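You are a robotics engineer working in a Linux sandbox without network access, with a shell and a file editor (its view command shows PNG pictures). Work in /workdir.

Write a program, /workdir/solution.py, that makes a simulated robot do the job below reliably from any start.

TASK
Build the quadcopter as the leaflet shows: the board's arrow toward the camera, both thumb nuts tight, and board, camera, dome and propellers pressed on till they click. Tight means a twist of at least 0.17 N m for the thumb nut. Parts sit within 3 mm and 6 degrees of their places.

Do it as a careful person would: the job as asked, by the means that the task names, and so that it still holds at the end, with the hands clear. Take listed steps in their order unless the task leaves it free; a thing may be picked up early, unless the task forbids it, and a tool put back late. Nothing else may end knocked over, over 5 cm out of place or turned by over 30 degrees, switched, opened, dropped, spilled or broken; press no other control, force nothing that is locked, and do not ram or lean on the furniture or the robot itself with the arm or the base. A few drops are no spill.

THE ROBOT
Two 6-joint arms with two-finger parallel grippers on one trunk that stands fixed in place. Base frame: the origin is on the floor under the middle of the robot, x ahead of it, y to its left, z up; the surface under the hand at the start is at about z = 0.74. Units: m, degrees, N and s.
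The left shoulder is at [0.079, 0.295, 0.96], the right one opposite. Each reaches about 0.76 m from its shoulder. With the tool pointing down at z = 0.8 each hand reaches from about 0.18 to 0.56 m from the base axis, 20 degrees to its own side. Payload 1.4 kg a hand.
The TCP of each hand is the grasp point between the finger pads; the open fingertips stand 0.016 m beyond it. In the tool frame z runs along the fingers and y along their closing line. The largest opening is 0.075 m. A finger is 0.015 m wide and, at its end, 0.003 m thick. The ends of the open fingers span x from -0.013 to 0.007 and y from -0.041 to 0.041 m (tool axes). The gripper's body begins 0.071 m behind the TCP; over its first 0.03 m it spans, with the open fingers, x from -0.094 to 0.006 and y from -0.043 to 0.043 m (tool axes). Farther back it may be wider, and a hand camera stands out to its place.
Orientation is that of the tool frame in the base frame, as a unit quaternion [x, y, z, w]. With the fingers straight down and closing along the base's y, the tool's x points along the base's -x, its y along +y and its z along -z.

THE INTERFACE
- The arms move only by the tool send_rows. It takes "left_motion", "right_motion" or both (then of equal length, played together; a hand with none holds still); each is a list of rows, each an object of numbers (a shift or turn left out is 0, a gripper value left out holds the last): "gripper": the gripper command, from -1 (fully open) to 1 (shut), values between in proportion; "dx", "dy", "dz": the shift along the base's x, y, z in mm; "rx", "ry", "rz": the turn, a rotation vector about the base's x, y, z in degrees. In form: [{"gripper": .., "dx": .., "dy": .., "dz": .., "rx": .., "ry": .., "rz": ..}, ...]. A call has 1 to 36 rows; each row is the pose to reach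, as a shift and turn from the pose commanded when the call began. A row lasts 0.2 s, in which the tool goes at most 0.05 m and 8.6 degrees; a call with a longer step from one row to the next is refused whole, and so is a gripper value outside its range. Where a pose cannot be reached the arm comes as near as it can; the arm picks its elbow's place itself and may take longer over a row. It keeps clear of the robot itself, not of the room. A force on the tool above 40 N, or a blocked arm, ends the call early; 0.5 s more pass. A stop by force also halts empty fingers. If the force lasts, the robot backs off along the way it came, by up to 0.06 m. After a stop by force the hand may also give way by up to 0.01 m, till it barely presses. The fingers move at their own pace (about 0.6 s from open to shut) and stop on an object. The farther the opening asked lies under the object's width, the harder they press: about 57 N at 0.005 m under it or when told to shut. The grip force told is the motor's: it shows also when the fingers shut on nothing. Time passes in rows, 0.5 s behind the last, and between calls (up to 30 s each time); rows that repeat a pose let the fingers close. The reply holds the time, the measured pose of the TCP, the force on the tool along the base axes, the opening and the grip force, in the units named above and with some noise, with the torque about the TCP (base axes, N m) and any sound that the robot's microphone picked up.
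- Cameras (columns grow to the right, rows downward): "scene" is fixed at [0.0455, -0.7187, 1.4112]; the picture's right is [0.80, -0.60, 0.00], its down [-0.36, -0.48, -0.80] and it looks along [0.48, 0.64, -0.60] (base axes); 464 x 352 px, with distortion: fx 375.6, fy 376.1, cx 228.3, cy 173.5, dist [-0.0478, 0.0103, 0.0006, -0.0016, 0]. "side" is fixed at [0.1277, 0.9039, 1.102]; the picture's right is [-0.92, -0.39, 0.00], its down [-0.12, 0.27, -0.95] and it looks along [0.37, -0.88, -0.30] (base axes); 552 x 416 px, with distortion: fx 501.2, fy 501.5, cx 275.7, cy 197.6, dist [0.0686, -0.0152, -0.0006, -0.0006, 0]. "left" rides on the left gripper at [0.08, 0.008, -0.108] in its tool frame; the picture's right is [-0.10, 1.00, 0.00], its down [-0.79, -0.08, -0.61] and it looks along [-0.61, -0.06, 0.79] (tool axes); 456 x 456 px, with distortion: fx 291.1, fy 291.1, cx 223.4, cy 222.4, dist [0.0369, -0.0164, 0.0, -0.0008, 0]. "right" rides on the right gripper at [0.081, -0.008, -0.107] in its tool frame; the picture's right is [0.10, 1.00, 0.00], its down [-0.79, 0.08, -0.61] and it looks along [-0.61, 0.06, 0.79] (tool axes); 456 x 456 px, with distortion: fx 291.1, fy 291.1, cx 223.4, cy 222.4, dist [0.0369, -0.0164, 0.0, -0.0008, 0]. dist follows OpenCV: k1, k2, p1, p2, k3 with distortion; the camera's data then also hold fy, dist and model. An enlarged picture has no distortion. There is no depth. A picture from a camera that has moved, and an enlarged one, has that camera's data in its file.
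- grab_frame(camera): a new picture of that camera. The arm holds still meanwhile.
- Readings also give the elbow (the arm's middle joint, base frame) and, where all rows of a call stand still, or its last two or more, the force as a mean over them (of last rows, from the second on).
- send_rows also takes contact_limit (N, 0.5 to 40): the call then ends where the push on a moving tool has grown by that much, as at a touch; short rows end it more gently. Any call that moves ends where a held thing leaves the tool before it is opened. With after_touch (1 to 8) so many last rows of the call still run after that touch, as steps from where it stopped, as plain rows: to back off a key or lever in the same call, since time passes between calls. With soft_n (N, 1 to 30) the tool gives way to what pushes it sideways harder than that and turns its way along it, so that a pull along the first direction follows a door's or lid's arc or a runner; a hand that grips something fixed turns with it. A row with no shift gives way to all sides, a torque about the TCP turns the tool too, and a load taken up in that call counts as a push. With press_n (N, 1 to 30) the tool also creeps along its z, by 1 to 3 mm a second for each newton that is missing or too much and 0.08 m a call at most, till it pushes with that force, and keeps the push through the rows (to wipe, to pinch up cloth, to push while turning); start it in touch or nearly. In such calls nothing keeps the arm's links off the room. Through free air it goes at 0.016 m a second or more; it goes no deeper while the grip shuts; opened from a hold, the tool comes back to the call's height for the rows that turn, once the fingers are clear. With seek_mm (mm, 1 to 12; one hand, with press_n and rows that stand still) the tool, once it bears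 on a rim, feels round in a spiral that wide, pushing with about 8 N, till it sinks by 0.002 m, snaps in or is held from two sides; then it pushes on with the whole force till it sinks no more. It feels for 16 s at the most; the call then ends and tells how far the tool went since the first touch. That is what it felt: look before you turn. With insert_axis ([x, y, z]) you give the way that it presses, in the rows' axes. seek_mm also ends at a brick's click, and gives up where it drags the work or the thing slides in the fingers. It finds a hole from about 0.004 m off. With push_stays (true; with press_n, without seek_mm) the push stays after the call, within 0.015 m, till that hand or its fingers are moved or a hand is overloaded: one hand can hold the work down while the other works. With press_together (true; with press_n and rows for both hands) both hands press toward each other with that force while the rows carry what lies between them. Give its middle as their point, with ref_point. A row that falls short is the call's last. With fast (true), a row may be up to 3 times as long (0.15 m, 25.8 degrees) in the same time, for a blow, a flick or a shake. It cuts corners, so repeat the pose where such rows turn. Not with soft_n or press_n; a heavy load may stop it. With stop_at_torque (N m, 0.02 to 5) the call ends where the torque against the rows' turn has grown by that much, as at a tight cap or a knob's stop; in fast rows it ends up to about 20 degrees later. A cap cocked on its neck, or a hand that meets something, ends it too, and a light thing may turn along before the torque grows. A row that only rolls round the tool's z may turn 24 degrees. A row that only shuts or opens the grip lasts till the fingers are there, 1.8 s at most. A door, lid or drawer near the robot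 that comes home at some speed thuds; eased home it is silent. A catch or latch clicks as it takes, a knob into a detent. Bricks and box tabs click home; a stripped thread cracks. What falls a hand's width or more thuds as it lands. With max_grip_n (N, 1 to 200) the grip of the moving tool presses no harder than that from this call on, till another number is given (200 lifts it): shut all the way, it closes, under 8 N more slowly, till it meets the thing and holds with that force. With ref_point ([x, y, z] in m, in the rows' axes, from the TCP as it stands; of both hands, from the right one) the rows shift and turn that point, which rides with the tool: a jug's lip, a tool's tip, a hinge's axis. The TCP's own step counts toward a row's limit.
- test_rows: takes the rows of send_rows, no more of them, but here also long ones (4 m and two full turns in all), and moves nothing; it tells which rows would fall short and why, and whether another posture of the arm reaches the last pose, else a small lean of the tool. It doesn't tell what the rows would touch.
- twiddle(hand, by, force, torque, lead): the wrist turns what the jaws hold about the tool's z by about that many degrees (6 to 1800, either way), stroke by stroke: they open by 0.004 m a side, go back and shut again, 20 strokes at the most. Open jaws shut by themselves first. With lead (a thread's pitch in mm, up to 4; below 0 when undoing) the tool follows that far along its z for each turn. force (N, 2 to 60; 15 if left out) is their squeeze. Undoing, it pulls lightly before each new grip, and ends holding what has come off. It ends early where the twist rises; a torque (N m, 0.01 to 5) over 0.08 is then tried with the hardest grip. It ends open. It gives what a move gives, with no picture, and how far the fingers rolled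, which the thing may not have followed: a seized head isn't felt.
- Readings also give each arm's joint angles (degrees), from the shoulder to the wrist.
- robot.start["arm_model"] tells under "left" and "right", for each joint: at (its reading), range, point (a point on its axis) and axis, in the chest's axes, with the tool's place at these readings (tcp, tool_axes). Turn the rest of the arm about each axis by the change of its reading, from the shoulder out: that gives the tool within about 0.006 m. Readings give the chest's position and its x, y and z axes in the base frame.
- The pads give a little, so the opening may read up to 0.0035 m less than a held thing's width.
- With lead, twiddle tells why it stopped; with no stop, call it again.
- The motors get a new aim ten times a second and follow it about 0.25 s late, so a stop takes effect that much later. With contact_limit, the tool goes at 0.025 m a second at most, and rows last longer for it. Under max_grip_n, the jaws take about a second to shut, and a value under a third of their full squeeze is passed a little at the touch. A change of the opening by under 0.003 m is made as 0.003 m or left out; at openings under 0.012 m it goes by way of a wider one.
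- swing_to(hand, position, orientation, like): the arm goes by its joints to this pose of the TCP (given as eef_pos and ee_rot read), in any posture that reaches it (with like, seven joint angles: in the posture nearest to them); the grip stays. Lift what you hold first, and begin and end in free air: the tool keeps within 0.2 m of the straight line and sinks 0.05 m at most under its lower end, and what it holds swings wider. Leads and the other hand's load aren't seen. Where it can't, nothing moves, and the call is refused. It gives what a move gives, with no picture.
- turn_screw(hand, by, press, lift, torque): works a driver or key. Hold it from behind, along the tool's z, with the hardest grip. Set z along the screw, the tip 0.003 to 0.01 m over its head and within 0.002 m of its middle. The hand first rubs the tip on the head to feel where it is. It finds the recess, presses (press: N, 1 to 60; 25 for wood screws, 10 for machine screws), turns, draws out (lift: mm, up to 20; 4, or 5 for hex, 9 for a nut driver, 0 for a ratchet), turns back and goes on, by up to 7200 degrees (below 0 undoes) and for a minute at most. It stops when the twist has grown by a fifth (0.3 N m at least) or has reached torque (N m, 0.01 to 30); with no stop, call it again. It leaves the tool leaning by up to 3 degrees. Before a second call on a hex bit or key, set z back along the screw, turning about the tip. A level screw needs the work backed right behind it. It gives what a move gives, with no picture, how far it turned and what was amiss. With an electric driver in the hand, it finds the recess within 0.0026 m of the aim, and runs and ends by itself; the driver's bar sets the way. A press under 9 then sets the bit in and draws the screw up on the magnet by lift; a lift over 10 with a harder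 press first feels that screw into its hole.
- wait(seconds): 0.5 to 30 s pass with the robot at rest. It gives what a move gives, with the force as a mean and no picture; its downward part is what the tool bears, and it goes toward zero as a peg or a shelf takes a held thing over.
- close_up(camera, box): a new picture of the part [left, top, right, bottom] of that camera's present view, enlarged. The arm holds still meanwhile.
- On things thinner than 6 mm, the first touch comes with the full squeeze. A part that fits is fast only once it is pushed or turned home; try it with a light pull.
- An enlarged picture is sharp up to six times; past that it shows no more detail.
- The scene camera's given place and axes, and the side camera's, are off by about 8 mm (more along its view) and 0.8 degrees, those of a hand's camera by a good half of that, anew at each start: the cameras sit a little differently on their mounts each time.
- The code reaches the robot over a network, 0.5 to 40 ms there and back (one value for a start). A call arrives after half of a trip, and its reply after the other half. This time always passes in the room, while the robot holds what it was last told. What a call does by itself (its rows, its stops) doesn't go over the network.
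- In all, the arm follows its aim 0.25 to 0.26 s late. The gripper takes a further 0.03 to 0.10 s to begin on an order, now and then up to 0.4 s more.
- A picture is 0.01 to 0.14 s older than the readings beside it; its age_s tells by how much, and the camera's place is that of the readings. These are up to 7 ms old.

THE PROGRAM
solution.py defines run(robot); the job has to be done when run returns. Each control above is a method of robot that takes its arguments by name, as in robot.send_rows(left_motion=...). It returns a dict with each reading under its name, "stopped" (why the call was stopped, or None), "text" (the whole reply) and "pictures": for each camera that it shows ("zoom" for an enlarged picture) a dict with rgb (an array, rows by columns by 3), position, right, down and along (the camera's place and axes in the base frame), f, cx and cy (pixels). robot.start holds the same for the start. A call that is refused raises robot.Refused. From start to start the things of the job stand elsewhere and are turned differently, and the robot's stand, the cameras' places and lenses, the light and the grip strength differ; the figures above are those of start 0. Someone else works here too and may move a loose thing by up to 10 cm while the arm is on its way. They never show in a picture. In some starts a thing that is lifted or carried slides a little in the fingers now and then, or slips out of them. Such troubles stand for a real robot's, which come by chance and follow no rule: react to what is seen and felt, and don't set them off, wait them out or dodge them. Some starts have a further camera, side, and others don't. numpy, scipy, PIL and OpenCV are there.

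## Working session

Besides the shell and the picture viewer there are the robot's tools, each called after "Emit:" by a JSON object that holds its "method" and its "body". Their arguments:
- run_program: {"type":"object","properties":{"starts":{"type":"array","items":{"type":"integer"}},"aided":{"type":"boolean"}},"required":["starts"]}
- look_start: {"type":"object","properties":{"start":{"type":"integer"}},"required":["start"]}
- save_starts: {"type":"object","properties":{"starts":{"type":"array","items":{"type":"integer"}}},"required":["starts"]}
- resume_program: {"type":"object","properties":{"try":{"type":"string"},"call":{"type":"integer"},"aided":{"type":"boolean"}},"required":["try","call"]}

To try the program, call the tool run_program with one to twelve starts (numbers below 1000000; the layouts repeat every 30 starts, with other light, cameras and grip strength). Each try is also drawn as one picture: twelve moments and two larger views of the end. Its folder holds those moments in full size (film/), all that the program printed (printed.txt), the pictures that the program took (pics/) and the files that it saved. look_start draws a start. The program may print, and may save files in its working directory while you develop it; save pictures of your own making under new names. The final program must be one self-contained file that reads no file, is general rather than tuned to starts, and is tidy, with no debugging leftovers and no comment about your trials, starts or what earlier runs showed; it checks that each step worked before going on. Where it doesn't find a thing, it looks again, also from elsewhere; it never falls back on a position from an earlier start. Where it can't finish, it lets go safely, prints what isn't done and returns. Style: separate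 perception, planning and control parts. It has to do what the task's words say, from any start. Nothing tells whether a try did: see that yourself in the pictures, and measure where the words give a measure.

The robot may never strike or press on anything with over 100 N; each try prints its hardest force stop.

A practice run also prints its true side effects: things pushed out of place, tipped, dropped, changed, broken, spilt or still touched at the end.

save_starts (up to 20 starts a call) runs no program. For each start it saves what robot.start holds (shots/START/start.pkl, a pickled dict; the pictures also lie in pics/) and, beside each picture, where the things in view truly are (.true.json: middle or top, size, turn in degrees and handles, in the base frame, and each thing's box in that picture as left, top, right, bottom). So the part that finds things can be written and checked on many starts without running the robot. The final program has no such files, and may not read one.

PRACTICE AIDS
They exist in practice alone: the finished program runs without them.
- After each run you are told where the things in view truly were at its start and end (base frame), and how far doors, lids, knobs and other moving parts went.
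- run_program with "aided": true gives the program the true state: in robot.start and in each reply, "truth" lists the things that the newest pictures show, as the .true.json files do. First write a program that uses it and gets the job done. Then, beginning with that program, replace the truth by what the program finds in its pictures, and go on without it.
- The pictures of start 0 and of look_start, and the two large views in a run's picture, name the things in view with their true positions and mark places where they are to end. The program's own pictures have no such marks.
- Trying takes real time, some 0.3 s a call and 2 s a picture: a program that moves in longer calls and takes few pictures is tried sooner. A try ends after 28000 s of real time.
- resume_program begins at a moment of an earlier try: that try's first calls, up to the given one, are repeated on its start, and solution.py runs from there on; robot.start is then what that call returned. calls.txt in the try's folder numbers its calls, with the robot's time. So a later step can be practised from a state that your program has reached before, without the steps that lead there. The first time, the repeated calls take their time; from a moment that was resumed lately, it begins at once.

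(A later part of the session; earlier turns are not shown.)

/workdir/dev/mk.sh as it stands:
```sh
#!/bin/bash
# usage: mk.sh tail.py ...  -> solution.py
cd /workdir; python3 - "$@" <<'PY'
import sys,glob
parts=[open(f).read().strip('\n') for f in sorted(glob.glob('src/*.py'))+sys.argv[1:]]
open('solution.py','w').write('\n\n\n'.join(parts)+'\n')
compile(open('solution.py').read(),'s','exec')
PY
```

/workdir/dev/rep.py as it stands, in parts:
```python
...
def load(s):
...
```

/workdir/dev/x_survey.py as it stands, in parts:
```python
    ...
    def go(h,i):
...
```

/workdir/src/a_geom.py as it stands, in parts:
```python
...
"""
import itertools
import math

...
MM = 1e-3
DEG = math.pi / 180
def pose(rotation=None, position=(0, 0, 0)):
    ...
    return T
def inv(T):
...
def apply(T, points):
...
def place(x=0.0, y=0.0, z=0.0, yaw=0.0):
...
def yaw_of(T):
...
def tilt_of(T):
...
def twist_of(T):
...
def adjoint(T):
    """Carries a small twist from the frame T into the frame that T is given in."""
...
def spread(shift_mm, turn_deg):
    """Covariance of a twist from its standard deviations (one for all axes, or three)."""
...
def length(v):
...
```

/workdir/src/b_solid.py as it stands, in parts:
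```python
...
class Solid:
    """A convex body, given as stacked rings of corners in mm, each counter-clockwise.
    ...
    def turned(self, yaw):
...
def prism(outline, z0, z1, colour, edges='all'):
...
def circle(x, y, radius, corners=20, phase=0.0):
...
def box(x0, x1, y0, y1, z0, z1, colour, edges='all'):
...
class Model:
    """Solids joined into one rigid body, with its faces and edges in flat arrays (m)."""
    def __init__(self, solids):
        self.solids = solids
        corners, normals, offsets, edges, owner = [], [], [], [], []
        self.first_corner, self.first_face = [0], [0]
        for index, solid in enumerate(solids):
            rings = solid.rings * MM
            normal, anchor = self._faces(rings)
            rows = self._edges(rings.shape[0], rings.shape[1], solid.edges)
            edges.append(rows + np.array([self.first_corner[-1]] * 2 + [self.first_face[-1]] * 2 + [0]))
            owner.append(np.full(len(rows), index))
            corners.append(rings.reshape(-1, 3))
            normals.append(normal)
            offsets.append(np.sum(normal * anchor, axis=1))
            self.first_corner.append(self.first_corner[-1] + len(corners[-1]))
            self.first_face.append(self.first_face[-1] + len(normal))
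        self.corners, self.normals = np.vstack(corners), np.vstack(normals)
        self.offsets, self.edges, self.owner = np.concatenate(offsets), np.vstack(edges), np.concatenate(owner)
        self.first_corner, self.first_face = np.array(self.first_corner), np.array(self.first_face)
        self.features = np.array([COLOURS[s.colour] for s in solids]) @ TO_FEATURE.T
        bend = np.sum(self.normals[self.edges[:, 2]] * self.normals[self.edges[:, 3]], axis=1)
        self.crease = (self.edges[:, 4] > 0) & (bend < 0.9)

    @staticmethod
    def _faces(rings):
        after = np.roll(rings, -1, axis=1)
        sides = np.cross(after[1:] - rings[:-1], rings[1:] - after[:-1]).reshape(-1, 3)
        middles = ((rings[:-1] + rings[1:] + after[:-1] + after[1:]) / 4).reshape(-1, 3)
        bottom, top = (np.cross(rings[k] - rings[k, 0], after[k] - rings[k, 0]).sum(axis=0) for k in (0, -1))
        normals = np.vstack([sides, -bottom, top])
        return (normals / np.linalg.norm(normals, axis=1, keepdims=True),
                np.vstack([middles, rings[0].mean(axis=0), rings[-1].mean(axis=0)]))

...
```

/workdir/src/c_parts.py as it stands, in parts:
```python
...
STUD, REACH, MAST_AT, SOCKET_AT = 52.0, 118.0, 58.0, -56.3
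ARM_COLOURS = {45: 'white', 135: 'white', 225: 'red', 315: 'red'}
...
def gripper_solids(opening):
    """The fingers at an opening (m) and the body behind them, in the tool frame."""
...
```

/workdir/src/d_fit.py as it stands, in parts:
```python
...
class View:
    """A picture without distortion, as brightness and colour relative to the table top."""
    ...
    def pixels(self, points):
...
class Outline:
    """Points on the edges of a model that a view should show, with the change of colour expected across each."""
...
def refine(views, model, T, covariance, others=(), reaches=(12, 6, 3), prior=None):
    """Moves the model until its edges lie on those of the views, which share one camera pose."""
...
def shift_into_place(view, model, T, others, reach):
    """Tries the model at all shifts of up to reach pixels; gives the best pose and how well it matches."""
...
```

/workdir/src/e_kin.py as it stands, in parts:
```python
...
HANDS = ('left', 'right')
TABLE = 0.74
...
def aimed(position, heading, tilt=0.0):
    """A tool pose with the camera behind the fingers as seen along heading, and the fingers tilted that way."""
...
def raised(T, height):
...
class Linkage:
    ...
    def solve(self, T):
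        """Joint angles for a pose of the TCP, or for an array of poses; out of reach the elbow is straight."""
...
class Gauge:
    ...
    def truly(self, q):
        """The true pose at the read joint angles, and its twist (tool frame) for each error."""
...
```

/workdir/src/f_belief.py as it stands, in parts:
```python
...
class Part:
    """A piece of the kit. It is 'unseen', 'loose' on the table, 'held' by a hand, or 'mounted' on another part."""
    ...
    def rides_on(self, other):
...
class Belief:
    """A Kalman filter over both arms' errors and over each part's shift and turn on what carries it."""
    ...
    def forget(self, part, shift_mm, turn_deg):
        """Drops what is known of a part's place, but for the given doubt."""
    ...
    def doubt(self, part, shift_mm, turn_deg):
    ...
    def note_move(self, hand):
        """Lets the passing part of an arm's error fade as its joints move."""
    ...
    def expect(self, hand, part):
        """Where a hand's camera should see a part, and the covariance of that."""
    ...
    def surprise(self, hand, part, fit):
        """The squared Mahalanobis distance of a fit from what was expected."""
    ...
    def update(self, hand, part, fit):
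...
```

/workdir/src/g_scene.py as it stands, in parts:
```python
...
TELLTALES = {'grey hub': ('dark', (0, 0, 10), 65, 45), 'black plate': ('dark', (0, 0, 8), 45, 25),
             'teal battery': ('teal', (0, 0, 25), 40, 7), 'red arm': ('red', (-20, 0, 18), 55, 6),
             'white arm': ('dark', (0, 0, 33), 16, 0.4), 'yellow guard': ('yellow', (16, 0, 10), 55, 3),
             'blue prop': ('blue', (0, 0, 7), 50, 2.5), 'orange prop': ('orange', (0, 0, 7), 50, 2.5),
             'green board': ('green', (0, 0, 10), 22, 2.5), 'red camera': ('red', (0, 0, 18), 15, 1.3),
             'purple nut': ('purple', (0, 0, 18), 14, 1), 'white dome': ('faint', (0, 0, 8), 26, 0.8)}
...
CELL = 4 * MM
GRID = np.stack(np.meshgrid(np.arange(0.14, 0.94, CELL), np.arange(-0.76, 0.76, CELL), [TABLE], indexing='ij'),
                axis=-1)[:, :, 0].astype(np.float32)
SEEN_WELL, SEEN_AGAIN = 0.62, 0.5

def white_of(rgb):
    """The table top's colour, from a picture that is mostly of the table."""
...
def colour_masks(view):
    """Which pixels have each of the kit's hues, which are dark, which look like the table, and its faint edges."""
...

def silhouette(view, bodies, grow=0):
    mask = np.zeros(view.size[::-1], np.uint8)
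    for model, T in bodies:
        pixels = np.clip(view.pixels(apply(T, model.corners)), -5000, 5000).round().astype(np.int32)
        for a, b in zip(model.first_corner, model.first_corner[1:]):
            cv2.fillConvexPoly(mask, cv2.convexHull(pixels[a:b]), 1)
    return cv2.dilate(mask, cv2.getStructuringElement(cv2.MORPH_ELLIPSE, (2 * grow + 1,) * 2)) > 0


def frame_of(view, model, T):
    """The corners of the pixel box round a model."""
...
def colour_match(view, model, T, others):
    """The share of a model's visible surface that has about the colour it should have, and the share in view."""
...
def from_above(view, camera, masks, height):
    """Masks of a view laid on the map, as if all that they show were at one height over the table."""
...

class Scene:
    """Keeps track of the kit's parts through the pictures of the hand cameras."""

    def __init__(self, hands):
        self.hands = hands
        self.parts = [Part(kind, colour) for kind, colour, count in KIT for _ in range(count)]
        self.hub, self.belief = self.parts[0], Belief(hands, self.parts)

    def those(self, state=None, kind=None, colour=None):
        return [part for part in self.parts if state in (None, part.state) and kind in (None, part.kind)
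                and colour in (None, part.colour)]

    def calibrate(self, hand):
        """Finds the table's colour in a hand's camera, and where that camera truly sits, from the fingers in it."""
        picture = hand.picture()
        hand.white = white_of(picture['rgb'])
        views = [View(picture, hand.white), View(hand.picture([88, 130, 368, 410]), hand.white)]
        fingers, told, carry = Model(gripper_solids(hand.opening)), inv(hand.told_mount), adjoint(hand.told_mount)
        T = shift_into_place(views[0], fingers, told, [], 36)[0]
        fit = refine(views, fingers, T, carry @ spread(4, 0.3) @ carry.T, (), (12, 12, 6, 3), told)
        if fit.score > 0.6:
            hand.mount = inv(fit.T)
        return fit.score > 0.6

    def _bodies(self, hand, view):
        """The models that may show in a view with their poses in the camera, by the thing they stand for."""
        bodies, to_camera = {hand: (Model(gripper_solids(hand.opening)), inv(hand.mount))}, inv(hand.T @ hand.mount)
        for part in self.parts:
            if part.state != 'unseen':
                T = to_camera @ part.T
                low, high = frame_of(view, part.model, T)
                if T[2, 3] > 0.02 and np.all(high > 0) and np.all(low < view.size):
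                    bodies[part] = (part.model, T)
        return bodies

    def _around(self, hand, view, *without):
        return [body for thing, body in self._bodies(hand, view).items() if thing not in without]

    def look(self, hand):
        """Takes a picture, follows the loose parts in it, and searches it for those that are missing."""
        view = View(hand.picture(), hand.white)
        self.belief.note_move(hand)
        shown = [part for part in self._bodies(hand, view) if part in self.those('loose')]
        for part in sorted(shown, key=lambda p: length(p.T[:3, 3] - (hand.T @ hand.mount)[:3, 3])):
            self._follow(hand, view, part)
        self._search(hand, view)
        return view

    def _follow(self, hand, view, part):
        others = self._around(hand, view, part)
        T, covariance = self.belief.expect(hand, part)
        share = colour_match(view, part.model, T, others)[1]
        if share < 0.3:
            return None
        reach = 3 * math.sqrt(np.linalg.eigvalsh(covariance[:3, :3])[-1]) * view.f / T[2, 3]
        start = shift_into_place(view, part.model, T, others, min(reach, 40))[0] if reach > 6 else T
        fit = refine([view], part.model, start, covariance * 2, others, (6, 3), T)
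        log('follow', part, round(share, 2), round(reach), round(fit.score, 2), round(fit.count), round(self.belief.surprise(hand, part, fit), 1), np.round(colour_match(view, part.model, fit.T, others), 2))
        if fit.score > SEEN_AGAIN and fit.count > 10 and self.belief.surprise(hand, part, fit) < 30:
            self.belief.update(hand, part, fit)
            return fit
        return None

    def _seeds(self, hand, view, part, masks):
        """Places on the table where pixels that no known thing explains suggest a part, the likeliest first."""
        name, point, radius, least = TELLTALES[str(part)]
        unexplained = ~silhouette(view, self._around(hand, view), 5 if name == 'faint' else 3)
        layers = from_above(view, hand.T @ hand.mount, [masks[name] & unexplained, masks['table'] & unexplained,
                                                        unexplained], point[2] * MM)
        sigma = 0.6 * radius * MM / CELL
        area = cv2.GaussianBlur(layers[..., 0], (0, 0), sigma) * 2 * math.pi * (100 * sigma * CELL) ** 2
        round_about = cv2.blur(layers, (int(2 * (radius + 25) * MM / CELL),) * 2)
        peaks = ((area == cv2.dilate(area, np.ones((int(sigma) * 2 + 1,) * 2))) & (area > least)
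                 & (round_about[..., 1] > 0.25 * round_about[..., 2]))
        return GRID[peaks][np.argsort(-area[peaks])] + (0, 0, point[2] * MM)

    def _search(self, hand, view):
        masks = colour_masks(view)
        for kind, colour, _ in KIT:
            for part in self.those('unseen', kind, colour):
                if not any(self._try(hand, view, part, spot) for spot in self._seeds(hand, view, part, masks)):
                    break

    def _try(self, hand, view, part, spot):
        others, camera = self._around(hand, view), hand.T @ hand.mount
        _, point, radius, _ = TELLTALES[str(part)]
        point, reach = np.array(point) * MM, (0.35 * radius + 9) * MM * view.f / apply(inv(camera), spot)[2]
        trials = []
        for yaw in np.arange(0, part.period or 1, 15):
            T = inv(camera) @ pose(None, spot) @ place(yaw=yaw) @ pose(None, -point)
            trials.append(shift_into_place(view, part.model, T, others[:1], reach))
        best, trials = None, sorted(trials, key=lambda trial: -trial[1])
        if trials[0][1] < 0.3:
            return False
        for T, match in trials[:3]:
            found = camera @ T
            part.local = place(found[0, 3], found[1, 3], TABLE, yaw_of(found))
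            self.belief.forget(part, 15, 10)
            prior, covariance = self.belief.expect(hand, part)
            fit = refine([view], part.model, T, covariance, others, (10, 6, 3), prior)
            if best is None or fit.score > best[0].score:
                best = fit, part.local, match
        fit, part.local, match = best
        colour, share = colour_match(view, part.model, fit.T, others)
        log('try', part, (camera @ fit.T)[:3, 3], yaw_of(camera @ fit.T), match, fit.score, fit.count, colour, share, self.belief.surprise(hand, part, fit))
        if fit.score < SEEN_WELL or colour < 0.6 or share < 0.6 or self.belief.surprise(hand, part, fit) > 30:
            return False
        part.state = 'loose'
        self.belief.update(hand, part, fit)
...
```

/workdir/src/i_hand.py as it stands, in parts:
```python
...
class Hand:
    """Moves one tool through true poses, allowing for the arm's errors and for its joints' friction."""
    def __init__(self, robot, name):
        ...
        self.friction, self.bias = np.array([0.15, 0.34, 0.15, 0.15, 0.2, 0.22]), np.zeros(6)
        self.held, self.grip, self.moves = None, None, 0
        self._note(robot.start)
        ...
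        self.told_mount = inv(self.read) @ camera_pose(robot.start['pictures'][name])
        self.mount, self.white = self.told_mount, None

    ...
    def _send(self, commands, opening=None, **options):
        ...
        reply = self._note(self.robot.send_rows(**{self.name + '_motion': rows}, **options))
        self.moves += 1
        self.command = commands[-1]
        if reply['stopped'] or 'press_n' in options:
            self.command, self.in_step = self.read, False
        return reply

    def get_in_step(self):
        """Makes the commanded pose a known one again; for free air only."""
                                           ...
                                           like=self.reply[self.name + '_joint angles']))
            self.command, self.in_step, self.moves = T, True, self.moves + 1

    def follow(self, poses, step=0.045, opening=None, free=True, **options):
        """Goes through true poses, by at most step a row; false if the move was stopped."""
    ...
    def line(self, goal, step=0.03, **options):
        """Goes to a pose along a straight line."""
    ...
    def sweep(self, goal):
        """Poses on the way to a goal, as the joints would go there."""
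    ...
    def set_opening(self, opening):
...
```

```bash
cd /workdir && python3 - <<'E'
s=open('src/b_solid.py').read()
s=s.replace('''    @staticmethod
    def _faces(rings):''','''    def joined(self, pieces):
        """This model with others fixed to it, given as (model, pose) pairs."""
        whole = copy.copy(self)
        for model, T in pieces:
            normals, corners, faces = model.normals @ T[:3, :3].T, len(whole.corners), len(whole.normals)
            added = {'corners': apply(T, model.corners), 'normals': normals, 'offsets': model.offsets + normals @ T[:3, 3],
                     'edges': model.edges + np.array([corners, corners, faces, faces, 0]), 'crease': model.crease,
                     'first_corner': model.first_corner[1:] + corners, 'first_face': model.first_face[1:] + faces,
                     'features': model.features}
            for name, values in added.items():
                setattr(whole, name, np.concatenate([getattr(whole, name), values]))
        return whole

    def hulls(self, points):
        """Splits an array with a row for each corner into one for each solid."""
        return np.split(points, self.first_corner[1:-1])

    @staticmethod
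    def _faces(rings):''')
s=s.replace('''        self.solids = solids
        corners, normals, offsets, edges, owner = [], [], [], [], []
''','''        corners, normals, offsets, edges = [], [], [], []
''').replace("        for index, solid in enumerate(solids):\n            rings","        for solid in solids:\n            rings").replace("            owner.append(np.full(len(rows), index))\n","")
s=s.replace("self.offsets, self.edges, self.owner = np.concatenate(offsets), np.vstack(edges), np.concatenate(owner)","self.offsets, self.edges = np.concatenate(offsets), np.vstack(edges)")
open('src/b_solid.py','w').write(s)
s=open('src/a_geom.py').read()
s=s.replace("import itertools\n","import copy\nimport functools\nimport itertools\n")
open('src/a_geom.py','w').write(s)
s=open('src/c_parts.py').read()
s=s.rstrip('\n')+'''


@functools.lru_cache(maxsize=8)
def gripper_model(opening):
    return Model(gripper_solids(opening))
'''
open('src/c_parts.py','w').write(s)

s=open('src/g_scene.py').read()
s=s.replace('''        for a, b in zip(model.first_corner, model.first_corner[1:]):
            cv2.fillConvexPoly(mask, cv2.convexHull(pixels[a:b]), 1)
    return cv2.dilate(mask, cv2.getStructuringElement(cv2.MORPH_ELLIPSE, (2 * grow + 1,) * 2)) > 0
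''','''        for hull in model.hulls(pixels):
            cv2.fillConvexPoly(mask, cv2.convexHull(hull), 1)
    return cv2.dilate(mask, disc(grow)) > 0
''').replace('''def silhouette(''','''def disc(radius):
    return cv2.getStructuringElement(cv2.MORPH_ELLIPSE, (2 * radius + 1,) * 2)


def silhouette(''').replace("np.arange(0.14, 0.94, CELL)","np.arange(0.1, 0.86, CELL)").replace("SEEN_WELL, SEEN_AGAIN = 0.62, 0.5","# The share of a model's edges that must show in a picture, to find a part and to follow one.\nFOUND, FOLLOWED = 0.62, 0.5")
a=s.index("class Scene:")
s=s[:a]+'''class Scene:
    """Keeps track of the kit's parts through the pictures of the hand cameras."""

    def __init__(self, hands):
        self.hands = hands
        self.parts = [Part(kind, colour) for kind, colour, count in KIT for _ in range(count)]
        self.hub, self.belief, self.glimpses = self.parts[0], Belief(hands, self.parts), []

    def those(self, state=None, kind=None, colour=None):
        return [part for part in self.parts if state in (None, part.state) and kind in (None, part.kind)
                and colour in (None, part.colour)]

    def whole(self, part):
        """The model of a part with all that is mounted on it."""
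        return part.model.joined([(p.model, inv(part.T) @ p.T) for p in self.parts if p.rides_on(part)])

    def calibrate(self, hand):
        """Finds the table's colour in a hand's camera, and where that camera truly sits, from the fingers in it."""
        picture = hand.picture()
        hand.white = white_of(picture['rgb'])
        views = [View(picture, hand.white), View(hand.picture([88, 130, 368, 410]), hand.white)]
        fingers, told, carry = gripper_model(hand.opening), inv(hand.told_mount), adjoint(hand.told_mount)
        T = shift_into_place(views[0], fingers, told, [], 36)[0]
        fit = refine(views, fingers, T, carry @ spread(4, 0.3) @ carry.T, (), (12, 12, 6, 3), told)
        log('calibrate', hand.name, fit.score, twist_of(told @ inv(fit.T)) / U, hand.white)
        if fit.score > FOUND:
            hand.mount = inv(fit.T)
        return fit.score > FOUND

    def _around(self, hand, view, without=(), riders=False):
        """The gripper and the parts that may show in a view, as models with their poses in the camera."""
        bodies, to_camera = [(gripper_model(hand.opening), inv(hand.mount))], inv(hand.T @ hand.mount)
        for part in self.parts:
            left_out = any(part is other or (riders and part.rides_on(other)) for other in without)
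            if part.state != 'unseen' and not left_out and not (part.rides_on(self.hub) and self.hub.state == 'unseen'):
                T = to_camera @ part.T
                low, high = frame_of(view, part.model, T)
                if T[2, 3] > 0.02 and np.all(high > 0) and np.all(low < view.size):
                    bodies.append((part.model, T))
        return bodies

    def _view(self, hand):
        hand.view = View(hand.picture(), hand.white)
        self.belief.note_move(hand)
        return hand.view

    def _zoom(self, hand, model, T):
        """An enlarged view of a model that is at T in a hand's camera."""
        low, high = (np.clip(corner, 0, hand.view.size) for corner in frame_of(hand.view, model, T))
        side = int(np.clip(max(*(high - low) + 24, 0.1 * hand.view.f / T[2, 3]), 76, hand.view.size.min()))
        left, top = np.clip((low + high - side) / 2, 0, hand.view.size - side).astype(int).tolist()
        view = View(hand.picture([left, top, left + side, top + side]), hand.white)
        self.belief.note_move(hand)
        return view

    def look(self, hand):
        """Takes a picture, follows the loose parts in it, and searches it for those that are missing."""
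        view = self._view(hand)
        eye = (hand.T @ hand.mount)[:3, 3]
        for part in sorted(self.those('loose'), key=lambda p: length(p.T[:3, 3] - eye)):
            self._follow(hand, view, part)
        masks = colour_masks(view)
        for kind, colour, _ in KIT:
            for part in self.those('unseen', kind, colour):
                if not any(self._try(hand, view, part, spot) for spot in self._seeds(hand, view, part, masks)):
                    break
        if hand.held is None:
            self.glimpses.append((hand, hand.angles, masks['table']))
        show(self, hand, view, 'look')

    def inspect(self, hand, part):
        """Looks closely at a loose or mounted part; true if it is about where it was thought to be."""
        view = self._zoom(hand, self.whole(part), self.belief.expect(hand, part)[0])
        found = self._follow(hand, view, part)
        show(self, hand, view, 'inspect')
        return found

    def _follow(self, hand, view, part):
        """Fits a part near its expected place; one that is clearly not there counts as unseen again."""
        model, (T, covariance) = self.whole(part), self.belief.expect(hand, part)
        low, high = frame_of(view, model, T)
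        if T[2, 3] < 0.02 or length(T[:3, 3]) > 0.6 or np.any(high < 0) or np.any(low > view.size):
            return False
        others, scale = self._around(hand, view, [part], riders=True), view.f / T[2, 3]
        share = colour_match(view, model, T, others)[1]
        if share < 0.2:
            return False
        reach = 3 * math.sqrt(np.linalg.eigvalsh(covariance[:3, :3])[-1]) * scale
        start = shift_into_place(view, model, T, others, reach)[0] if reach > 7 else T
        fit = refine([view], model, start, 2 * covariance, others, (8, 5, 3), T)
        log('follow', hand.name, part, share, reach, fit.score, fit.count, self.belief.surprise(hand, part, fit), twist_of(inv(T) @ fit.T) / U)
        if fit.count < 10:
            return False
        if fit.score < FOUND or self.belief.surprise(hand, part, fit) > 25:
            yaws = (-14, -7, 0, 7, 14) if part.period else (0,)
            start = max((shift_into_place(view, model, T @ place(yaw=yaw), others, reach + 12 * MM * scale)
                         for yaw in yaws), key=lambda trial: trial[1])[0]
            moved = refine([view], model, start, covariance + spread((10, 10, 0.3), (0.3, 0.3, 10)), others, (10, 6, 3), T)
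            log('moved?', moved.score, twist_of(inv(T) @ moved.T) / U)
            if share > 0.4 and moved.score > max(FOUND, fit.score + (0.05 if fit.score < FOUND else -0.03)):
                self.belief.doubt(part, 10, 10)
                fit = moved
        if fit.score > FOLLOWED and self.belief.surprise(hand, part, fit) < 40:
            self.belief.update(hand, part, fit)
            return True
        if part.state == 'loose' and share > 0.6 and length(T[:3, 3]) < 0.45:
            log('LOST', part)
            part.state = 'unseen'
        return False

    def _seeds(self, hand, view, part, masks):
        """Places on the table where pixels that no known thing explains suggest a part, the likeliest first."""
        name, point, radius, least = TELLTALES[str(part)]
        unexplained = ~silhouette(view, self._around(hand, view), 5 if name == 'faint' else 3)
        layers = from_above(view, hand.T @ hand.mount, [masks[name] & unexplained, masks['table'] & unexplained,
                                                        unexplained], point[2] * MM)
        sigma = 0.6 * radius * MM / CELL
        area = cv2.GaussianBlur(layers[..., 0], (0, 0), sigma) * 2 * math.pi * (100 * sigma * CELL) ** 2
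        round_about = cv2.blur(layers, (int(2 * (radius + 25) * MM / CELL),) * 2)
        peaks = ((area == cv2.dilate(area, np.ones((int(sigma) * 2 + 1,) * 2))) & (area > least)
                 & (round_about[..., 1] > 0.25 * round_about[..., 2]))
        return GRID[peaks][np.argsort(-area[peaks])] + (0, 0, point[2] * MM)

    def _try(self, hand, view, part, spot):
        """Tests whether a missing part stands at a spot, at any yaw, and confirms that in an enlarged picture."""
        others, camera, model = self._around(hand, view), hand.T @ hand.mount, self.whole(part)
        _, point, radius, _ = TELLTALES[str(part)]
        reach = (0.35 * radius + 9) * MM * view.f / apply(inv(camera), spot)[2]
        starts = (inv(camera) @ place(*spot, yaw) @ pose(None, -np.array(point) * MM)
                  for yaw in np.arange(0, part.period or 1, 15))
        trials = sorted((shift_into_place(view, model, T, others[:1], reach) for T in starts), key=lambda t: -t[1])
        if trials[0][1] < 0.28:
            return False
        last, fits = part.local, []
        for T, _ in trials[:3]:
            part.local = place(*(camera @ T)[:2, 3], TABLE, yaw_of(camera @ T))
            self.belief.forget(part, 15, 10)
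            prior, covariance = self.belief.expect(hand, part)
            fits.append((refine([view], model, T, covariance, others, (10, 6, 3), prior), part.local, prior, covariance))
        fit, part.local, prior, covariance = max(fits, key=lambda entry: entry[0].score)
        colour, share = colour_match(view, model, fit.T, others)
        log('try', hand.name, part, (camera @ fit.T)[:3, 3] * 100, yaw_of(camera @ fit.T), trials[0][1], fit.score, fit.count, colour, share)
        if fit.score > 0.56 and colour > 0.4 and share > (0.8 if part.colour == 'white' else 0.55):
            zoom = self._zoom(hand, model, fit.T)
            fit = refine([zoom], model, fit.T, covariance, others, (12, 8, 5, 3), prior)
            log('confirm', part, fit.score, fit.count, colour_match(zoom, model, fit.T, others), self.belief.surprise(hand, part, fit))
            show(self, hand, zoom, 'confirm', [(model, fit.T)])
            if fit.score > FOUND and self.belief.surprise(hand, part, fit) < 25:
                part.state = 'loose'
                self.belief.update(hand, part, fit)
                return True
        part.local = last
        return False

    def inspect_held(self, hand):
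        """Fits the held part in the fingers; true if it is there."""
        part = hand.held
        model, T = self.whole(part), inv(hand.mount) @ part.local
        view = self._zoom(hand, model, T)
        others, covariance = self._around(hand, view, [part], riders=True), spread(2, (2, 2, 4))
        fit = refine([view], model, T, covariance, others, (12, 8, 5, 3))
        if fit.score < FOUND:
            start = shift_into_place(view, model, T, others, 10 * MM * view.f / T[2, 3])[0]
            fit = max(fit, refine([view], model, start, 9 * covariance, others, (24, 16, 10, 5, 3), T),
                      key=lambda f: f.score)
        log('held', part, fit.score, fit.count, twist_of(inv(T) @ fit.T) / U)
        if fit.score > FOLLOWED:
            part.local = hand.mount @ fit.T
        show(self, hand, view, 'held')
        return fit.score > FOLLOWED

    def bare_table(self):
        """The cells of the map that were seen as table top, or on which a part lies."""
        bare = np.zeros(GRID.shape[:2], np.uint8)
        for hand, angles, mask in self.glimpses:
            camera = hand.gauge.truly(angles)[0] @ hand.mount
            bare |= from_above(hand.view, camera, [mask], 0) > 0.8
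        for part in self.those('loose'):
            cells = np.rint((apply(part.T, part.model.corners) - GRID[0, 0])[:, 1::-1] / CELL).astype(np.int32)
            cv2.fillConvexPoly(bare, cv2.convexHull(cells), 1)
        return cv2.morphologyEx(bare, cv2.MORPH_CLOSE, disc(4)) > 0
'''
open('src/g_scene.py','w').write(s)
s=open('src/i_hand.py').read()
s=s.replace("self.held, self.grip, self.moves = None, None, 0","self.held = None").replace("self.mount, self.white = self.told_mount, None","self.mount, self.white, self.view = self.told_mount, None, None").replace("        self.moves += 1\n","").replace("self.command, self.in_step, self.moves = T, True, self.moves + 1","self.command, self.in_step = T, True")
s=s.replace("        self.command = commands[-1]\n","        self.command = commands[-1]\n        log('rows', self.name, len(rows), options, reply)\n")
open('src/i_hand.py','w').write(s)
E
cat > src/h_plan.py <<'E'
# ======================================================================================
# Planning: grips, room for the gripper, and places on the table
# ======================================================================================

ANY = tuple(range(0, 360, 15))
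TILTS = (-10, 0, 8, 16, 24, 32, 40, 48)
# Where a part may be pinched: the middle and the fingertips' height (mm), the width (mm), the headings, and a cost.
HOLDS = {
    'hub': [((0, MAST_AT, 30), 11.8, ANY, 0)],
    'camera': [((0, 0, 7), 22, (90, 270), 0)],
    'board': [((0, 0, 3.5), 36, (0, 90, 180, 270), 0)],
    'arm': [((-52, 0, 13), 16, (0, 180), 0), ((0, 0, 26.5), 27.9, ANY, 0.5)],
    'plate': [((0, 0, 7), 44.2, (90, 270), 0)],
    'nut': [((0, 0, 9), 24.6, ANY, 0)],
    'guard': [((0, 0, 2.5), 39.2, ANY, 0), ((0, 0, 6.5), 39.2, ANY, 1.5)],
    'prop': [((0, 0, 3), 15, ANY, 0)],
    'battery': [((0, 0, 15), 36.7, (90, 270), 0)],
    'dome': [((0, 0, 2.5), 34.1, ANY, 0)],
}
PINCH = np.array([1, 0, 10]) * MM
FINGERTIP = np.array([(6.8, 0, 15), (5.1, 0, 16), (-3.3, 0, 16), (-5.4, 0, 15)]) * MM
WIDE = 0.075
# The room left beside each finger when taking a part, and when letting it go.
TAKE_GAP, LEAVE_GAP = 6 * MM, 4 * MM


def gripper_points():
    """Points along the edges of the shut gripper and of its camera, and how each moves with the opening."""
    model = Model([Solid(solid.rings, solid.colour) for solid in gripper_solids(0) + [box(74, 103, -20, 20, -137, -105, 'black')]])
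    points, slides = [], []
    for a, b in model.edges[:, :2]:
        solid = np.searchsorted(model.first_corner, a, side='right') - 1
        hull, ends = model.hulls(model.corners)[solid], model.corners[[a, b]]
        finger, count = abs(hull[:, 1].mean()) > 0.5 * MM and np.ptp(hull[:, 1]) < 30 * MM, length(ends[1] - ends[0])
        points.append(np.linspace(*ends, int(count / (4 * MM if ends[0, 2] > -30 * MM else 10 * MM)) + 2))
        slides.append(np.full(len(points[-1]), np.sign(hull[:, 1].mean()) / 2 if finger else 0.0))
    points, slides = np.vstack(points), np.concatenate(slides)
    keep = np.unique(np.c_[np.rint(points / (2 * MM)), slides], axis=0, return_index=True)[1]
    return points[keep], np.outer(slides[keep], (0, 1, 0))


GRIPPER_POINTS, GRIPPER_SLIDES = gripper_points()


def gripper_cloud(tools, openings):
    """The gripper's points at each of many tool poses."""
    points = GRIPPER_POINTS + GRIPPER_SLIDES * np.reshape(openings, (-1, 1, 1))
    return points @ tools[:, :3, :3].transpose(0, 2, 1) + tools[:, None, :3, 3]


class Relief:
    """The heights of some bodies on a grid: what is met by anything that comes straight down."""

    def __init__(self, bodies, corner, size, cell, floor):
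        self.corner, self.cell = np.array(corner[:2]), cell
        self.heights = np.full([int(s / cell) for s in size], floor, np.float32)
        hulls = [hull for model, T in bodies for hull in model.hulls(apply(T, model.corners))]
        for hull in sorted(hulls, key=lambda h: h[:, 2].max()):
            cells = np.rint((hull[:, :2] - self.corner)[:, ::-1] / cell * 16).astype(np.int32)
            cv2.fillConvexPoly(self.heights, cv2.convexHull(cells), float(hull[:, 2].max()), shift=4)

    @classmethod
    def of_table(cls, bodies):
        return cls(bodies, GRID[0, 0], np.array(GRID.shape[:2]) * CELL + 1e-6, CELL / 2, TABLE - 3 * MM)

    def grown(self, by):
        wider = copy.copy(self)
        wider.heights = cv2.dilate(self.heights, disc(round(by / self.cell)))
        return wider

    def under(self, points):
        cells = np.rint((points[..., :2] - self.corner) / self.cell).astype(int)
        return self.heights[tuple(np.clip(cells[..., k], 0, self.heights.shape[k] - 1) for k in (0, 1))]

    def clearance(self, clouds):
        return (clouds[..., 2] - self.under(clouds)).min(axis=-1)


class Grips:
    """All ways to hold one kind of part: tool poses in its frame, with their widths, tilts and costs."""

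    def __init__(self, part):
        rows = []
        for (point, width, headings, cost), tilt in itertools.product(HOLDS[part.kind], TILTS):
            for heading in headings:
                R = aimed((0, 0, 0), heading, tilt)[:3, :3]
                offset = np.r_[(R @ PINCH)[:2], (FINGERTIP @ R[2]).min()]
                rows.append((pose(R, np.array(point) * MM - offset), width * MM, tilt, cost + abs(tilt) / 12 + (tilt < 0)))
        tools, widths, tilts, costs = (np.array(column) for column in zip(*rows))
        own = Relief([(part.model, np.eye(4))], (-0.12, -0.12), (0.24, 0.24), 0.5 * MM, -1.0).grown(1.5 * MM)
        fits = np.all([own.clearance(gripper_cloud(tools, widths + 2 * gap)) > 1 * MM for gap in (3 * MM, TAKE_GAP)], axis=0)
        self.tools, self.widths, self.tilts, self.costs = tools[fits], widths[fits], tilts[fits], costs[fits]


class Room:
    """Rates tool poses by the arm's reach and by how near the gripper comes to things."""

    def __init__(self, bodies, unknown):
        self.relief = Relief.of_table(bodies)
        self.margins = [self.relief.grown(by * MM) for by in (2, 6, 10)]
        self.unknown = unknown

    def costs(self, hand, tools, openings):
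        """The cost of coming straight down to each pose; infinite where that can't be done."""
        tools, openings = tools.reshape(-1, 4, 4), np.broadcast_to(openings, tools.shape[:-2]).ravel()
        margin = np.minimum(hand.gauge.margin(tools), hand.gauge.margin(raised(tools, 0.07)))
        costs, within = np.full(len(tools), np.inf), np.nonzero(margin > 0)[0]
        clouds = gripper_cloud(tools[within], openings[within])
        tight = [relief.clearance(clouds) < 2 * MM for relief in self.margins]
        trunk = np.any((clouds[..., 0] < 0.15) & (np.abs(clouds[..., 1]) < 0.2), axis=1)
        unknown = np.mean(clouds[..., 2] < self.unknown.under(clouds), axis=1)
        roll = np.abs(hand.linkage.solve(tools[within])[:, 5])
        costs[within] = np.where(tight[0] | trunk, np.inf, 2.5 * tight[1] + tight[2] + 8 * np.sqrt(unknown)
                                 + 0.15 * np.maximum(12 - margin[within], 0) + (roll / 110) ** 2)
        return costs


class Move:
    """Which hand takes which part with which grip, and the pose that it brings it to."""

    def __init__(self, cost, hand, part, tool, width, goal):
        self.cost, self.hand, self.part, self.tool, self.width, self.goal = cost, hand, part, tool, width, goal


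class Planner:
    def __init__(self, scene):
        self.scene, self.site = scene, None
        self.grips = {part.kind: Grips(part) for part in {p.kind: p for p in scene.parts}.values()}
        self.survey()

    def survey(self):
        """Notes where the table is known to be bare; anything else may be a thing that stands on it."""
        self.unknown = Relief([], GRID[0, 0], np.array(GRID.shape[:2]) * CELL + 1e-6, CELL, 0)
        self.unknown.heights[~self.scene.bare_table()] = TABLE + 0.13

    def room(self, without=None):
        parts = [p for p in self.scene.parts if p.state in ('loose', 'mounted') and p is not without]
        return Room([(p.model, p.T) for p in parts if not p.rides_on(without) or without is None], self.unknown)

    def _takes(self, room, part):
        grips = self.grips[part.kind]
        return {hand: grips.costs + room.costs(hand, part.T @ grips.tools, grips.widths + 2 * TAKE_GAP)
                for hand in self.scene.hands}

    def direct(self, part, goals, steepest):
        """The best move of a part to any of some poses, with the tool tilted by no more than steepest; or None."""
        room, grips, best = self.room(part), self.grips[part.kind], None
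        for hand, takes in self._takes(room, part).items():
            usable = np.nonzero(np.isfinite(takes) & (np.abs(grips.tilts) <= steepest))[0]
            usable = usable[np.argsort(takes[usable])[:60]]
            for goal in goals if len(usable) else ():
                costs = takes[usable] + room.costs(hand, goal @ grips.tools[usable], grips.widths[usable] + 2 * LEAVE_GAP)
                k = usable[np.argmin(costs)]
                if costs.min() < (best.cost if best else np.inf):
                    best = Move(costs.min(), hand, part, grips.tools[k], grips.widths[k], goal)
        return best

    def _footprint(self, part):
        return np.unique(np.rint(part.model.corners[:, :2] / (6 * MM)), axis=0) * 6 * MM

    def zone(self, site, radius=None):
        """A relief of the room that the quadcopter needs at a site; with a radius, of that for the hub alone."""
        solids = [prism(circle(0, 0, radius or 105), 0, 90, 'grey')]
        if radius is None:
            solids += [prism(circle(REACH, 0, 72), 0, 90, 'grey').turned(yaw) for yaw in ARM_COLOURS]
        return Relief.of_table([(Model(solids), site)])

    def in_zone(self, zone):
        return [part for part in self.scene.those('loose') if part.kind != 'hub'
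                and zone.under(apply(part.T, part.model.corners)).max() > TABLE]

    def choose_site(self):
        """A place for the hub, near the robot with its mast away from it, for which little must be cleared."""
        sites = [place(x, y, TABLE, -90) for x in (0.33, 0.345, 0.36) for y in (-0.04, -0.02, 0, 0.02, 0.04)]
        self.site = min(sites, key=lambda site: len(self.in_zone(self.zone(site))) + 10 * abs(site[1, 3])
                        + len(self.in_zone(self.zone(site, 95))) + 10 * abs(site[0, 3] - 0.345))
        return self.site

    def aside(self, part, goals=(), steepest=0):
        """The best move of a part to a free place off the site, from which it can then go on to one of the goals."""
        room, grips = self.room(part), self.grips[part.kind]
        taken = (room.relief.heights > TABLE) | (self.zone(self.site).heights > TABLE)
        taken |= cv2.resize(self.unknown.heights, taken.shape[::-1], interpolation=cv2.INTER_NEAREST) > TABLE
        space = copy.copy(room.relief)
        space.heights = cv2.distanceTransform((~taken).astype(np.uint8), cv2.DIST_L2, 3) * space.cell
        spots = np.array([place(x, y, TABLE, yaw) for x in np.arange(0.23, 0.57, 0.02) for y in np.arange(-0.5, 0.5, 0.02)
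                          if space.under(np.array([x, y])) > 0.02 for yaw in range(0, 360, 30 if part.period else 360)])
        if not len(spots):
            return None
        outline = np.vstack([self._footprint(part) * share for share in (0.5, 1)])
        gaps = space.under(outline @ spots[:, :2, :2].transpose(0, 2, 1) + spots[:, None, :2, 3]).min(axis=1)
        crowding = 60 * np.maximum(0.035 - gaps, 0) + 2 * np.linalg.norm(spots[:, :2, 3] - part.T[:2, 3], axis=1)
        onward = {hand: np.min([np.where(np.abs(grips.tilts) <= steepest, grips.costs, np.inf) + room.costs(
            hand, goal @ grips.tools, grips.widths + 2 * LEAVE_GAP) for goal in goals], axis=0) if len(goals)
            else grips.costs for hand in self.scene.hands}
        takes, best = self._takes(room, part), None
        for index in [i for i in np.argsort(crowding) if gaps[i] > 0.008][:400]:
            spot, costs = spots[index], {}
            for name, table, gap in (('there', takes, LEAVE_GAP), ('on', onward, TAKE_GAP)):
                for hand, before in table.items():
                    margin = hand.gauge.margin(spot @ grips.tools)
                    ks = np.argsort(np.where(margin > 0, before, np.inf))[:8]
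                    total = before[ks] + room.costs(hand, spot @ grips.tools[ks], grips.widths[ks] + 2 * gap)
                    costs[name] = min(costs.get(name, (np.inf,)), (total.min(), ks[np.argmin(total)], hand), key=lambda c: c[0])
            cost, (_, k, hand) = costs['there'][0] + costs['on'][0] + crowding[index], costs['there']
            if cost < (best.cost if best else np.inf):
                best = Move(cost, hand, part, grips.tools[k], grips.widths[k], spot)
        return best
E
sed -i '/^WIDE = 0.075$/,+2d' src/i_hand.py && sed -n 1,12p src/i_hand.py
cat > src/j_job.py <<'E'
# ======================================================================================
# Control: taking, setting down and mounting parts
# ======================================================================================

# Where a hand looks from (x, y to its own side, z, heading to its own side, tilt); the first is where it rests.
STATIONS = [(0.27, 0.42, 0.97, 15, 0), (0.28, 0.12, 0.97, -15, 0), (0.46, 0.16, 0.94, -15, 8), (0.47, 0.4, 0.94, 10, 8),
            (0.33, 0.2, 0.93, -95, 0), (0.56, 0.28, 0.93, 0, 22), (0.55, 0.1, 0.93, -20, 25), (0.4, 0.3, 0.95, 0, 0)]
CARRY = 0.085


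class Setback(Exception):
    """A step went wrong; it may be tried again."""


class Builder:
    def __init__(self, robot):
        self.robot = robot
        self.hands = [Hand(robot, name) for name in HANDS]
        self.scene = Scene(self.hands)
        self.planner = None

    def lowest(self, hand, T):
        """The height over the table of the lowest point of the fingers or of what they hold, with the tool at T."""
        points = FINGERTIP if hand.held is None else np.vstack([FINGERTIP, apply(hand.held.local, hand.held.model.corners)])
        return apply(T, points)[:, 2].min() - TABLE

    def above(self, hand, T, height=CARRY):
        return raised(T, max(0.0, height - self.lowest(hand, T)))

    def travel(self, hand, goal, opening=None):
        """Rises, if need be, and goes over everything to a pose."""
        if self.lowest(hand, hand.T) < CARRY - 0.01:
            hand.line(self.above(hand, hand.T), free=False)
        hand.get_in_step()
        path = [self.above(hand, T) for T in hand.sweep(self.above(hand, goal))]
        if not hand.follow(path, opening=opening):
            raise Setback('the arm was stopped on its way')

    def go_to_station(self, hand, index):
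        x, y, z, heading, tilt = STATIONS[index]
        self.travel(hand, aimed((x, y * hand.side, z), heading * hand.side, tilt), WIDE)

    def rest(self, hand):
        if length(hand.T[:2, 3] - (STATIONS[0][0], STATIONS[0][1] * hand.side)) > 0.03:
            self.go_to_station(hand, 0)

    def make_way(self, hand):
        for other in self.hands:
            if other is not hand:
                self.rest(other)

    def survey(self):
        for hand in self.hands:
            self.make_way(hand)
            self.go_to_station(hand, 2)
            self.scene.calibrate(hand)
            for index in (2, 1, 4, 0, 3):
                self.go_to_station(hand, index)
                self.scene.look(hand)
        for index, hand in itertools.product((5, 6, 7, 2, 3, 1), self.hands):
            if self.scene.those('unseen'):
                self.make_way(hand)
                self.go_to_station(hand, index)
                self.scene.look(hand)
        self.planner = Planner(self.scene)

    def take(self, move):
        hand, part = move.hand, move.part
        self.make_way(hand)
        planned = part.T
        self.travel(hand, planned @ move.tool, move.width + 2 * TAKE_GAP)
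        self.scene.look(hand)
        if part.state != 'loose' or not self.scene.inspect(hand, part):
            raise Setback(f'the {part} is not where it was')
        if length(part.T[:3, 3] - planned[:3, 3]) > 0.008:
            raise Setback(f'the {part} has moved')
        top = min(part.model.corners[:, 2].max(), 0.07) + 0.008
        hand.line(self.above(hand, part.T @ move.tool, top))
        if not self.scene.inspect(hand, part):
            raise Setback(f'the {part} is not where it was')
        hand.line(part.T @ move.tool, step=0.012)
        log('take error', twist_of(inv(part.T @ move.tool) @ hand.T) / U)
        hand.set_opening(0)
        log('gripped', part, hand.opening / MM, move.width / MM)
        if not -0.005 < hand.opening - move.width < 0.003:
            hand.set_opening(move.width + 2 * TAKE_GAP)
            self.scene.belief.doubt(part, 5, 5)
            raise Setback(f'the fingers missed the {part}')
        local = inv(hand.T) @ part.T
        local[1, 3] -= (local @ move.tool)[1, 3]
        part.state, part.parent, part.local, hand.held = 'held', hand, local, part
        hand.line(self.above(hand, hand.T))
        self.scene.inspect_held(hand)

    def let_go(self, hand, parent=None):
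        part, T = hand.held, hand.held.T
        hand.set_opening(hand.opening + 2 * LEAVE_GAP + 2 * MM)
        hand.held, part.parent, part.state = None, parent, 'mounted' if parent else 'loose'
        part.local = T if parent is None else inv(parent.T) @ T
        self.scene.belief.forget(part, 2, 3)

    def set_down(self, hand, goal):
        part = hand.held
        self.travel(hand, goal @ inv(part.local))
        self.scene.look(hand)
        self.scene.inspect_held(hand)
        hand.line(raised(goal, 0.01) @ inv(part.local))
        hand.line(raised(goal, -0.001) @ inv(part.local), step=0.005, free=False)
        self.let_go(hand)
        part.local = place(*part.T[:2, 3], TABLE, yaw_of(part.T))
        hand.line(self.above(hand, hand.T), free=False)
        self.scene.look(hand)

    def carry_out(self, move):
        log('MOVE', move.part, move.hand.name, move.cost, 'tilt', 180 - tilt_of(move.tool), move.part.T[:2, 3] * 100, move.goal[:2, 3] * 100, yaw_of(move.goal))
        self.take(move)
        self.set_down(move.hand, move.goal)
E
cat > dev/hooks.py <<'E'
import pickle, os, sys, time, traceback
U=np.array([MM]*3+[DEG]*3)
np.set_printoptions(linewidth=250,suppress=True,precision=2)
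class DEV: calls=0; t=0.0; f=None; n=0; show=True
def fmt(x):
    if isinstance(x,(float,np.floating)): return f'{x:.2f}'
    if isinstance(x,tuple): return '('+' '.join(fmt(y) for y in x)+')'
    if isinstance(x,dict) and 'text' in x:
        extra=[l for l in x['text'].split('\n') if not any(l.startswith(k+':') for k in x if k not in('stopped',))]
        return f"stopped={x.get('stopped')} "+' | '.join(extra)[:700]+' '+' '.join(f"{k}={v}" for k,v in x.items() if k not in('text','pictures','stopped','t') and not k.startswith(('left_','right_','chest')))
    return str(x)
def log(*a):
    if DEV.f is None: DEV.f=open('log.txt','a',buffering=1)
    if a[0]=='rows': r=a[4]; h=a[1]; a=a+('F',r[h+'_force'],'M',r[h+'_torque'],'w',r[h+'_width'])
    DEV.f.write(f'{DEV.calls} {DEV.t:.0f}s '+' '.join(fmt(x) for x in a)+'\n')
def show(scene,hand,view,tag,extra=()):
    if not DEV.show: return
    im=np.clip(view.rgb*np.array([190,185,170]),0,255).astype(np.uint8)[:,:,::-1].copy()
    items=scene._around(hand,view)+list(extra)
    for k,(m,T) in enumerate(items):
        o=Outline(view,m,T,[x for j,x in enumerate(items) if j!=k],spacing=4)
        for q,s in zip(view.pixels(apply(T,o.points)).round().astype(int),o.signed): im[q[1],q[0]]=(0,255,0) if s else (255,0,255)
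    cv2.putText(im,f'{DEV.calls} {tag}',(4,448),0,.5,(0,255,255))
    cv2.imwrite(f'o{DEV.calls:04d}_{tag}.jpg',im,[1,92,cv2.IMWRITE_JPEG_SAMPLING_FACTOR,cv2.IMWRITE_JPEG_SAMPLING_FACTOR_444])
class Spy:
    def __init__(s,r): s._r=r; s.start=r.start; s.Refused=r.Refused
    def __getattr__(s,k):
        f=getattr(s._r,k)
        def g(**kw):
            DEV.calls+=1; r=f(**kw); DEV.t=r.get('t',DEV.t); return r
        return g
class Pk(pickle.Pickler):
    def persistent_id(s,o):
        if isinstance(o,Spy): return 'robot'
        if isinstance(o,type) and globals().get(o.__name__) is o and o.__module__==Spy.__module__: return 'C'+o.__name__
def snap(b,name):
    for h in b.hands:
        if h.view is not None: h.view._smooth,h.view._fields={},{}
    with open(f'snap_{name}.pkl','wb') as f: Pk(f,2).dump((b,DEV.calls))
    log('SNAP',name)
def unsnap(path,robot):
    class Up(pickle.Unpickler):
        def persistent_load(s,p): return robot if p=='robot' else globals()[p[1:]]
    b,DEV.calls=Up(open(path,'rb')).load(); return b
E
cat > dev/x1.py <<'E'
def run(robot):
    print(os.getcwd(), os.path.exists('/workdir/runs/011_start0/log.pkl'))
    robot=Spy(robot); b=Builder(robot); b.survey(); snap(b,'survey')
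    print('unseen',[str(p) for p in b.scene.those('unseen')])
    for p in b.scene.those('loose'): log('PART',p,p.T[:2,3]*100,yaw_of(p.T))
E
dev/mk.sh dev/hooks.py dev/x1.py
```

```text
# ======================================================================================
# Control: moving one hand
# ======================================================================================

def camera_pose(picture):
    u, _, vt = np.linalg.svd(np.array([picture['right'], picture['down'], picture['along']], float).T)
    return pose(u @ vt, picture['position'])


class Hand:
    """Moves one tool through true poses, allowing for the arm's errors and for its joints' friction."""
```

Emit:
{"method": "run_program", "body": {"starts": [0]}}

```text
start 0: the program ran to its end; ended at 49 s after 51 calls; force stops 0; side effects: none; picture: runs/013_start0/film.png
truly, at the start (base frame, m): quadcopter hub middle [0.515, 0.034, 0.773], turned 179.0 degrees; motor arm middle [0.477, -0.193, 0.765], turned -165.0 degrees; rotor guard middle [0.454, -0.354, 0.754], turned 132.0 degrees; motor arm middle [0.459, 0.146, 0.765], turned -178.0 degrees; rotor guard middle [0.621, 0.267, 0.754], turned 89.0 degrees; motor arm middle [0.481, 0.264, 0.765], turned 92.0 degrees; rotor guard middle [0.596, 0.393, 0.754], turned -78.0 degrees; motor arm middle [0.634, -0.167, 0.765], turned -113.0 degrees; rotor guard middle [0.678, -0.345, 0.754], turned -71.0 degrees; top plate middle [0.49, -0.1, 0.748], turned 0.0 degrees; flight battery middle [0.295, 0.305, 0.755], turned 24.0 degrees; kit propeller middle [0.295, -0.302, 0.748], turned -96.0 degrees; kit propeller middle [0.364, 0.382, 0.748], turned 175.0 degrees; kit propeller middle [0.442, 0.426, 0.748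], turned 1.0 degrees; kit propeller middle [0.374, 0.022, 0.748], turned 3.0 degrees; control board middle [0.372, 0.31, 0.745], turned 150.0 degrees
truly, at the end (base frame, m): quadcopter hub middle [0.515, 0.034, 0.773], turned 179.0 degrees; motor arm middle [0.477, -0.193, 0.765], turned -165.0 degrees; rotor guard middle [0.454, -0.354, 0.754], turned 132.0 degrees; motor arm middle [0.459, 0.146, 0.765], turned -178.0 degrees; rotor guard middle [0.621, 0.267, 0.754], turned 89.0 degrees; motor arm middle [0.481, 0.264, 0.765], turned 92.0 degrees; rotor guard middle [0.596, 0.393, 0.754], turned -78.0 degrees; motor arm middle [0.634, -0.167, 0.765], turned -113.0 degrees; rotor guard middle [0.678, -0.345, 0.754], turned -71.0 degrees; top plate middle [0.49, -0.1, 0.748], turned 0.0 degrees; flight battery middle [0.295, 0.305, 0.755], turned 24.0 degrees; kit propeller middle [0.295, -0.302, 0.748], turned -96.0 degrees; kit propeller middle [0.364, 0.382, 0.748], turned 175.0 degrees; kit propeller middle [0.442, 0.426, 0.748], turned 1.0 degrees; kit propeller middle [0.374, 0.022, 0.748], turned 3.0 degrees; control board middle [0.372, 0.31, 0.745], turned 150.0 degrees
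/workdir/runs/013_start0 True
unseen []
```

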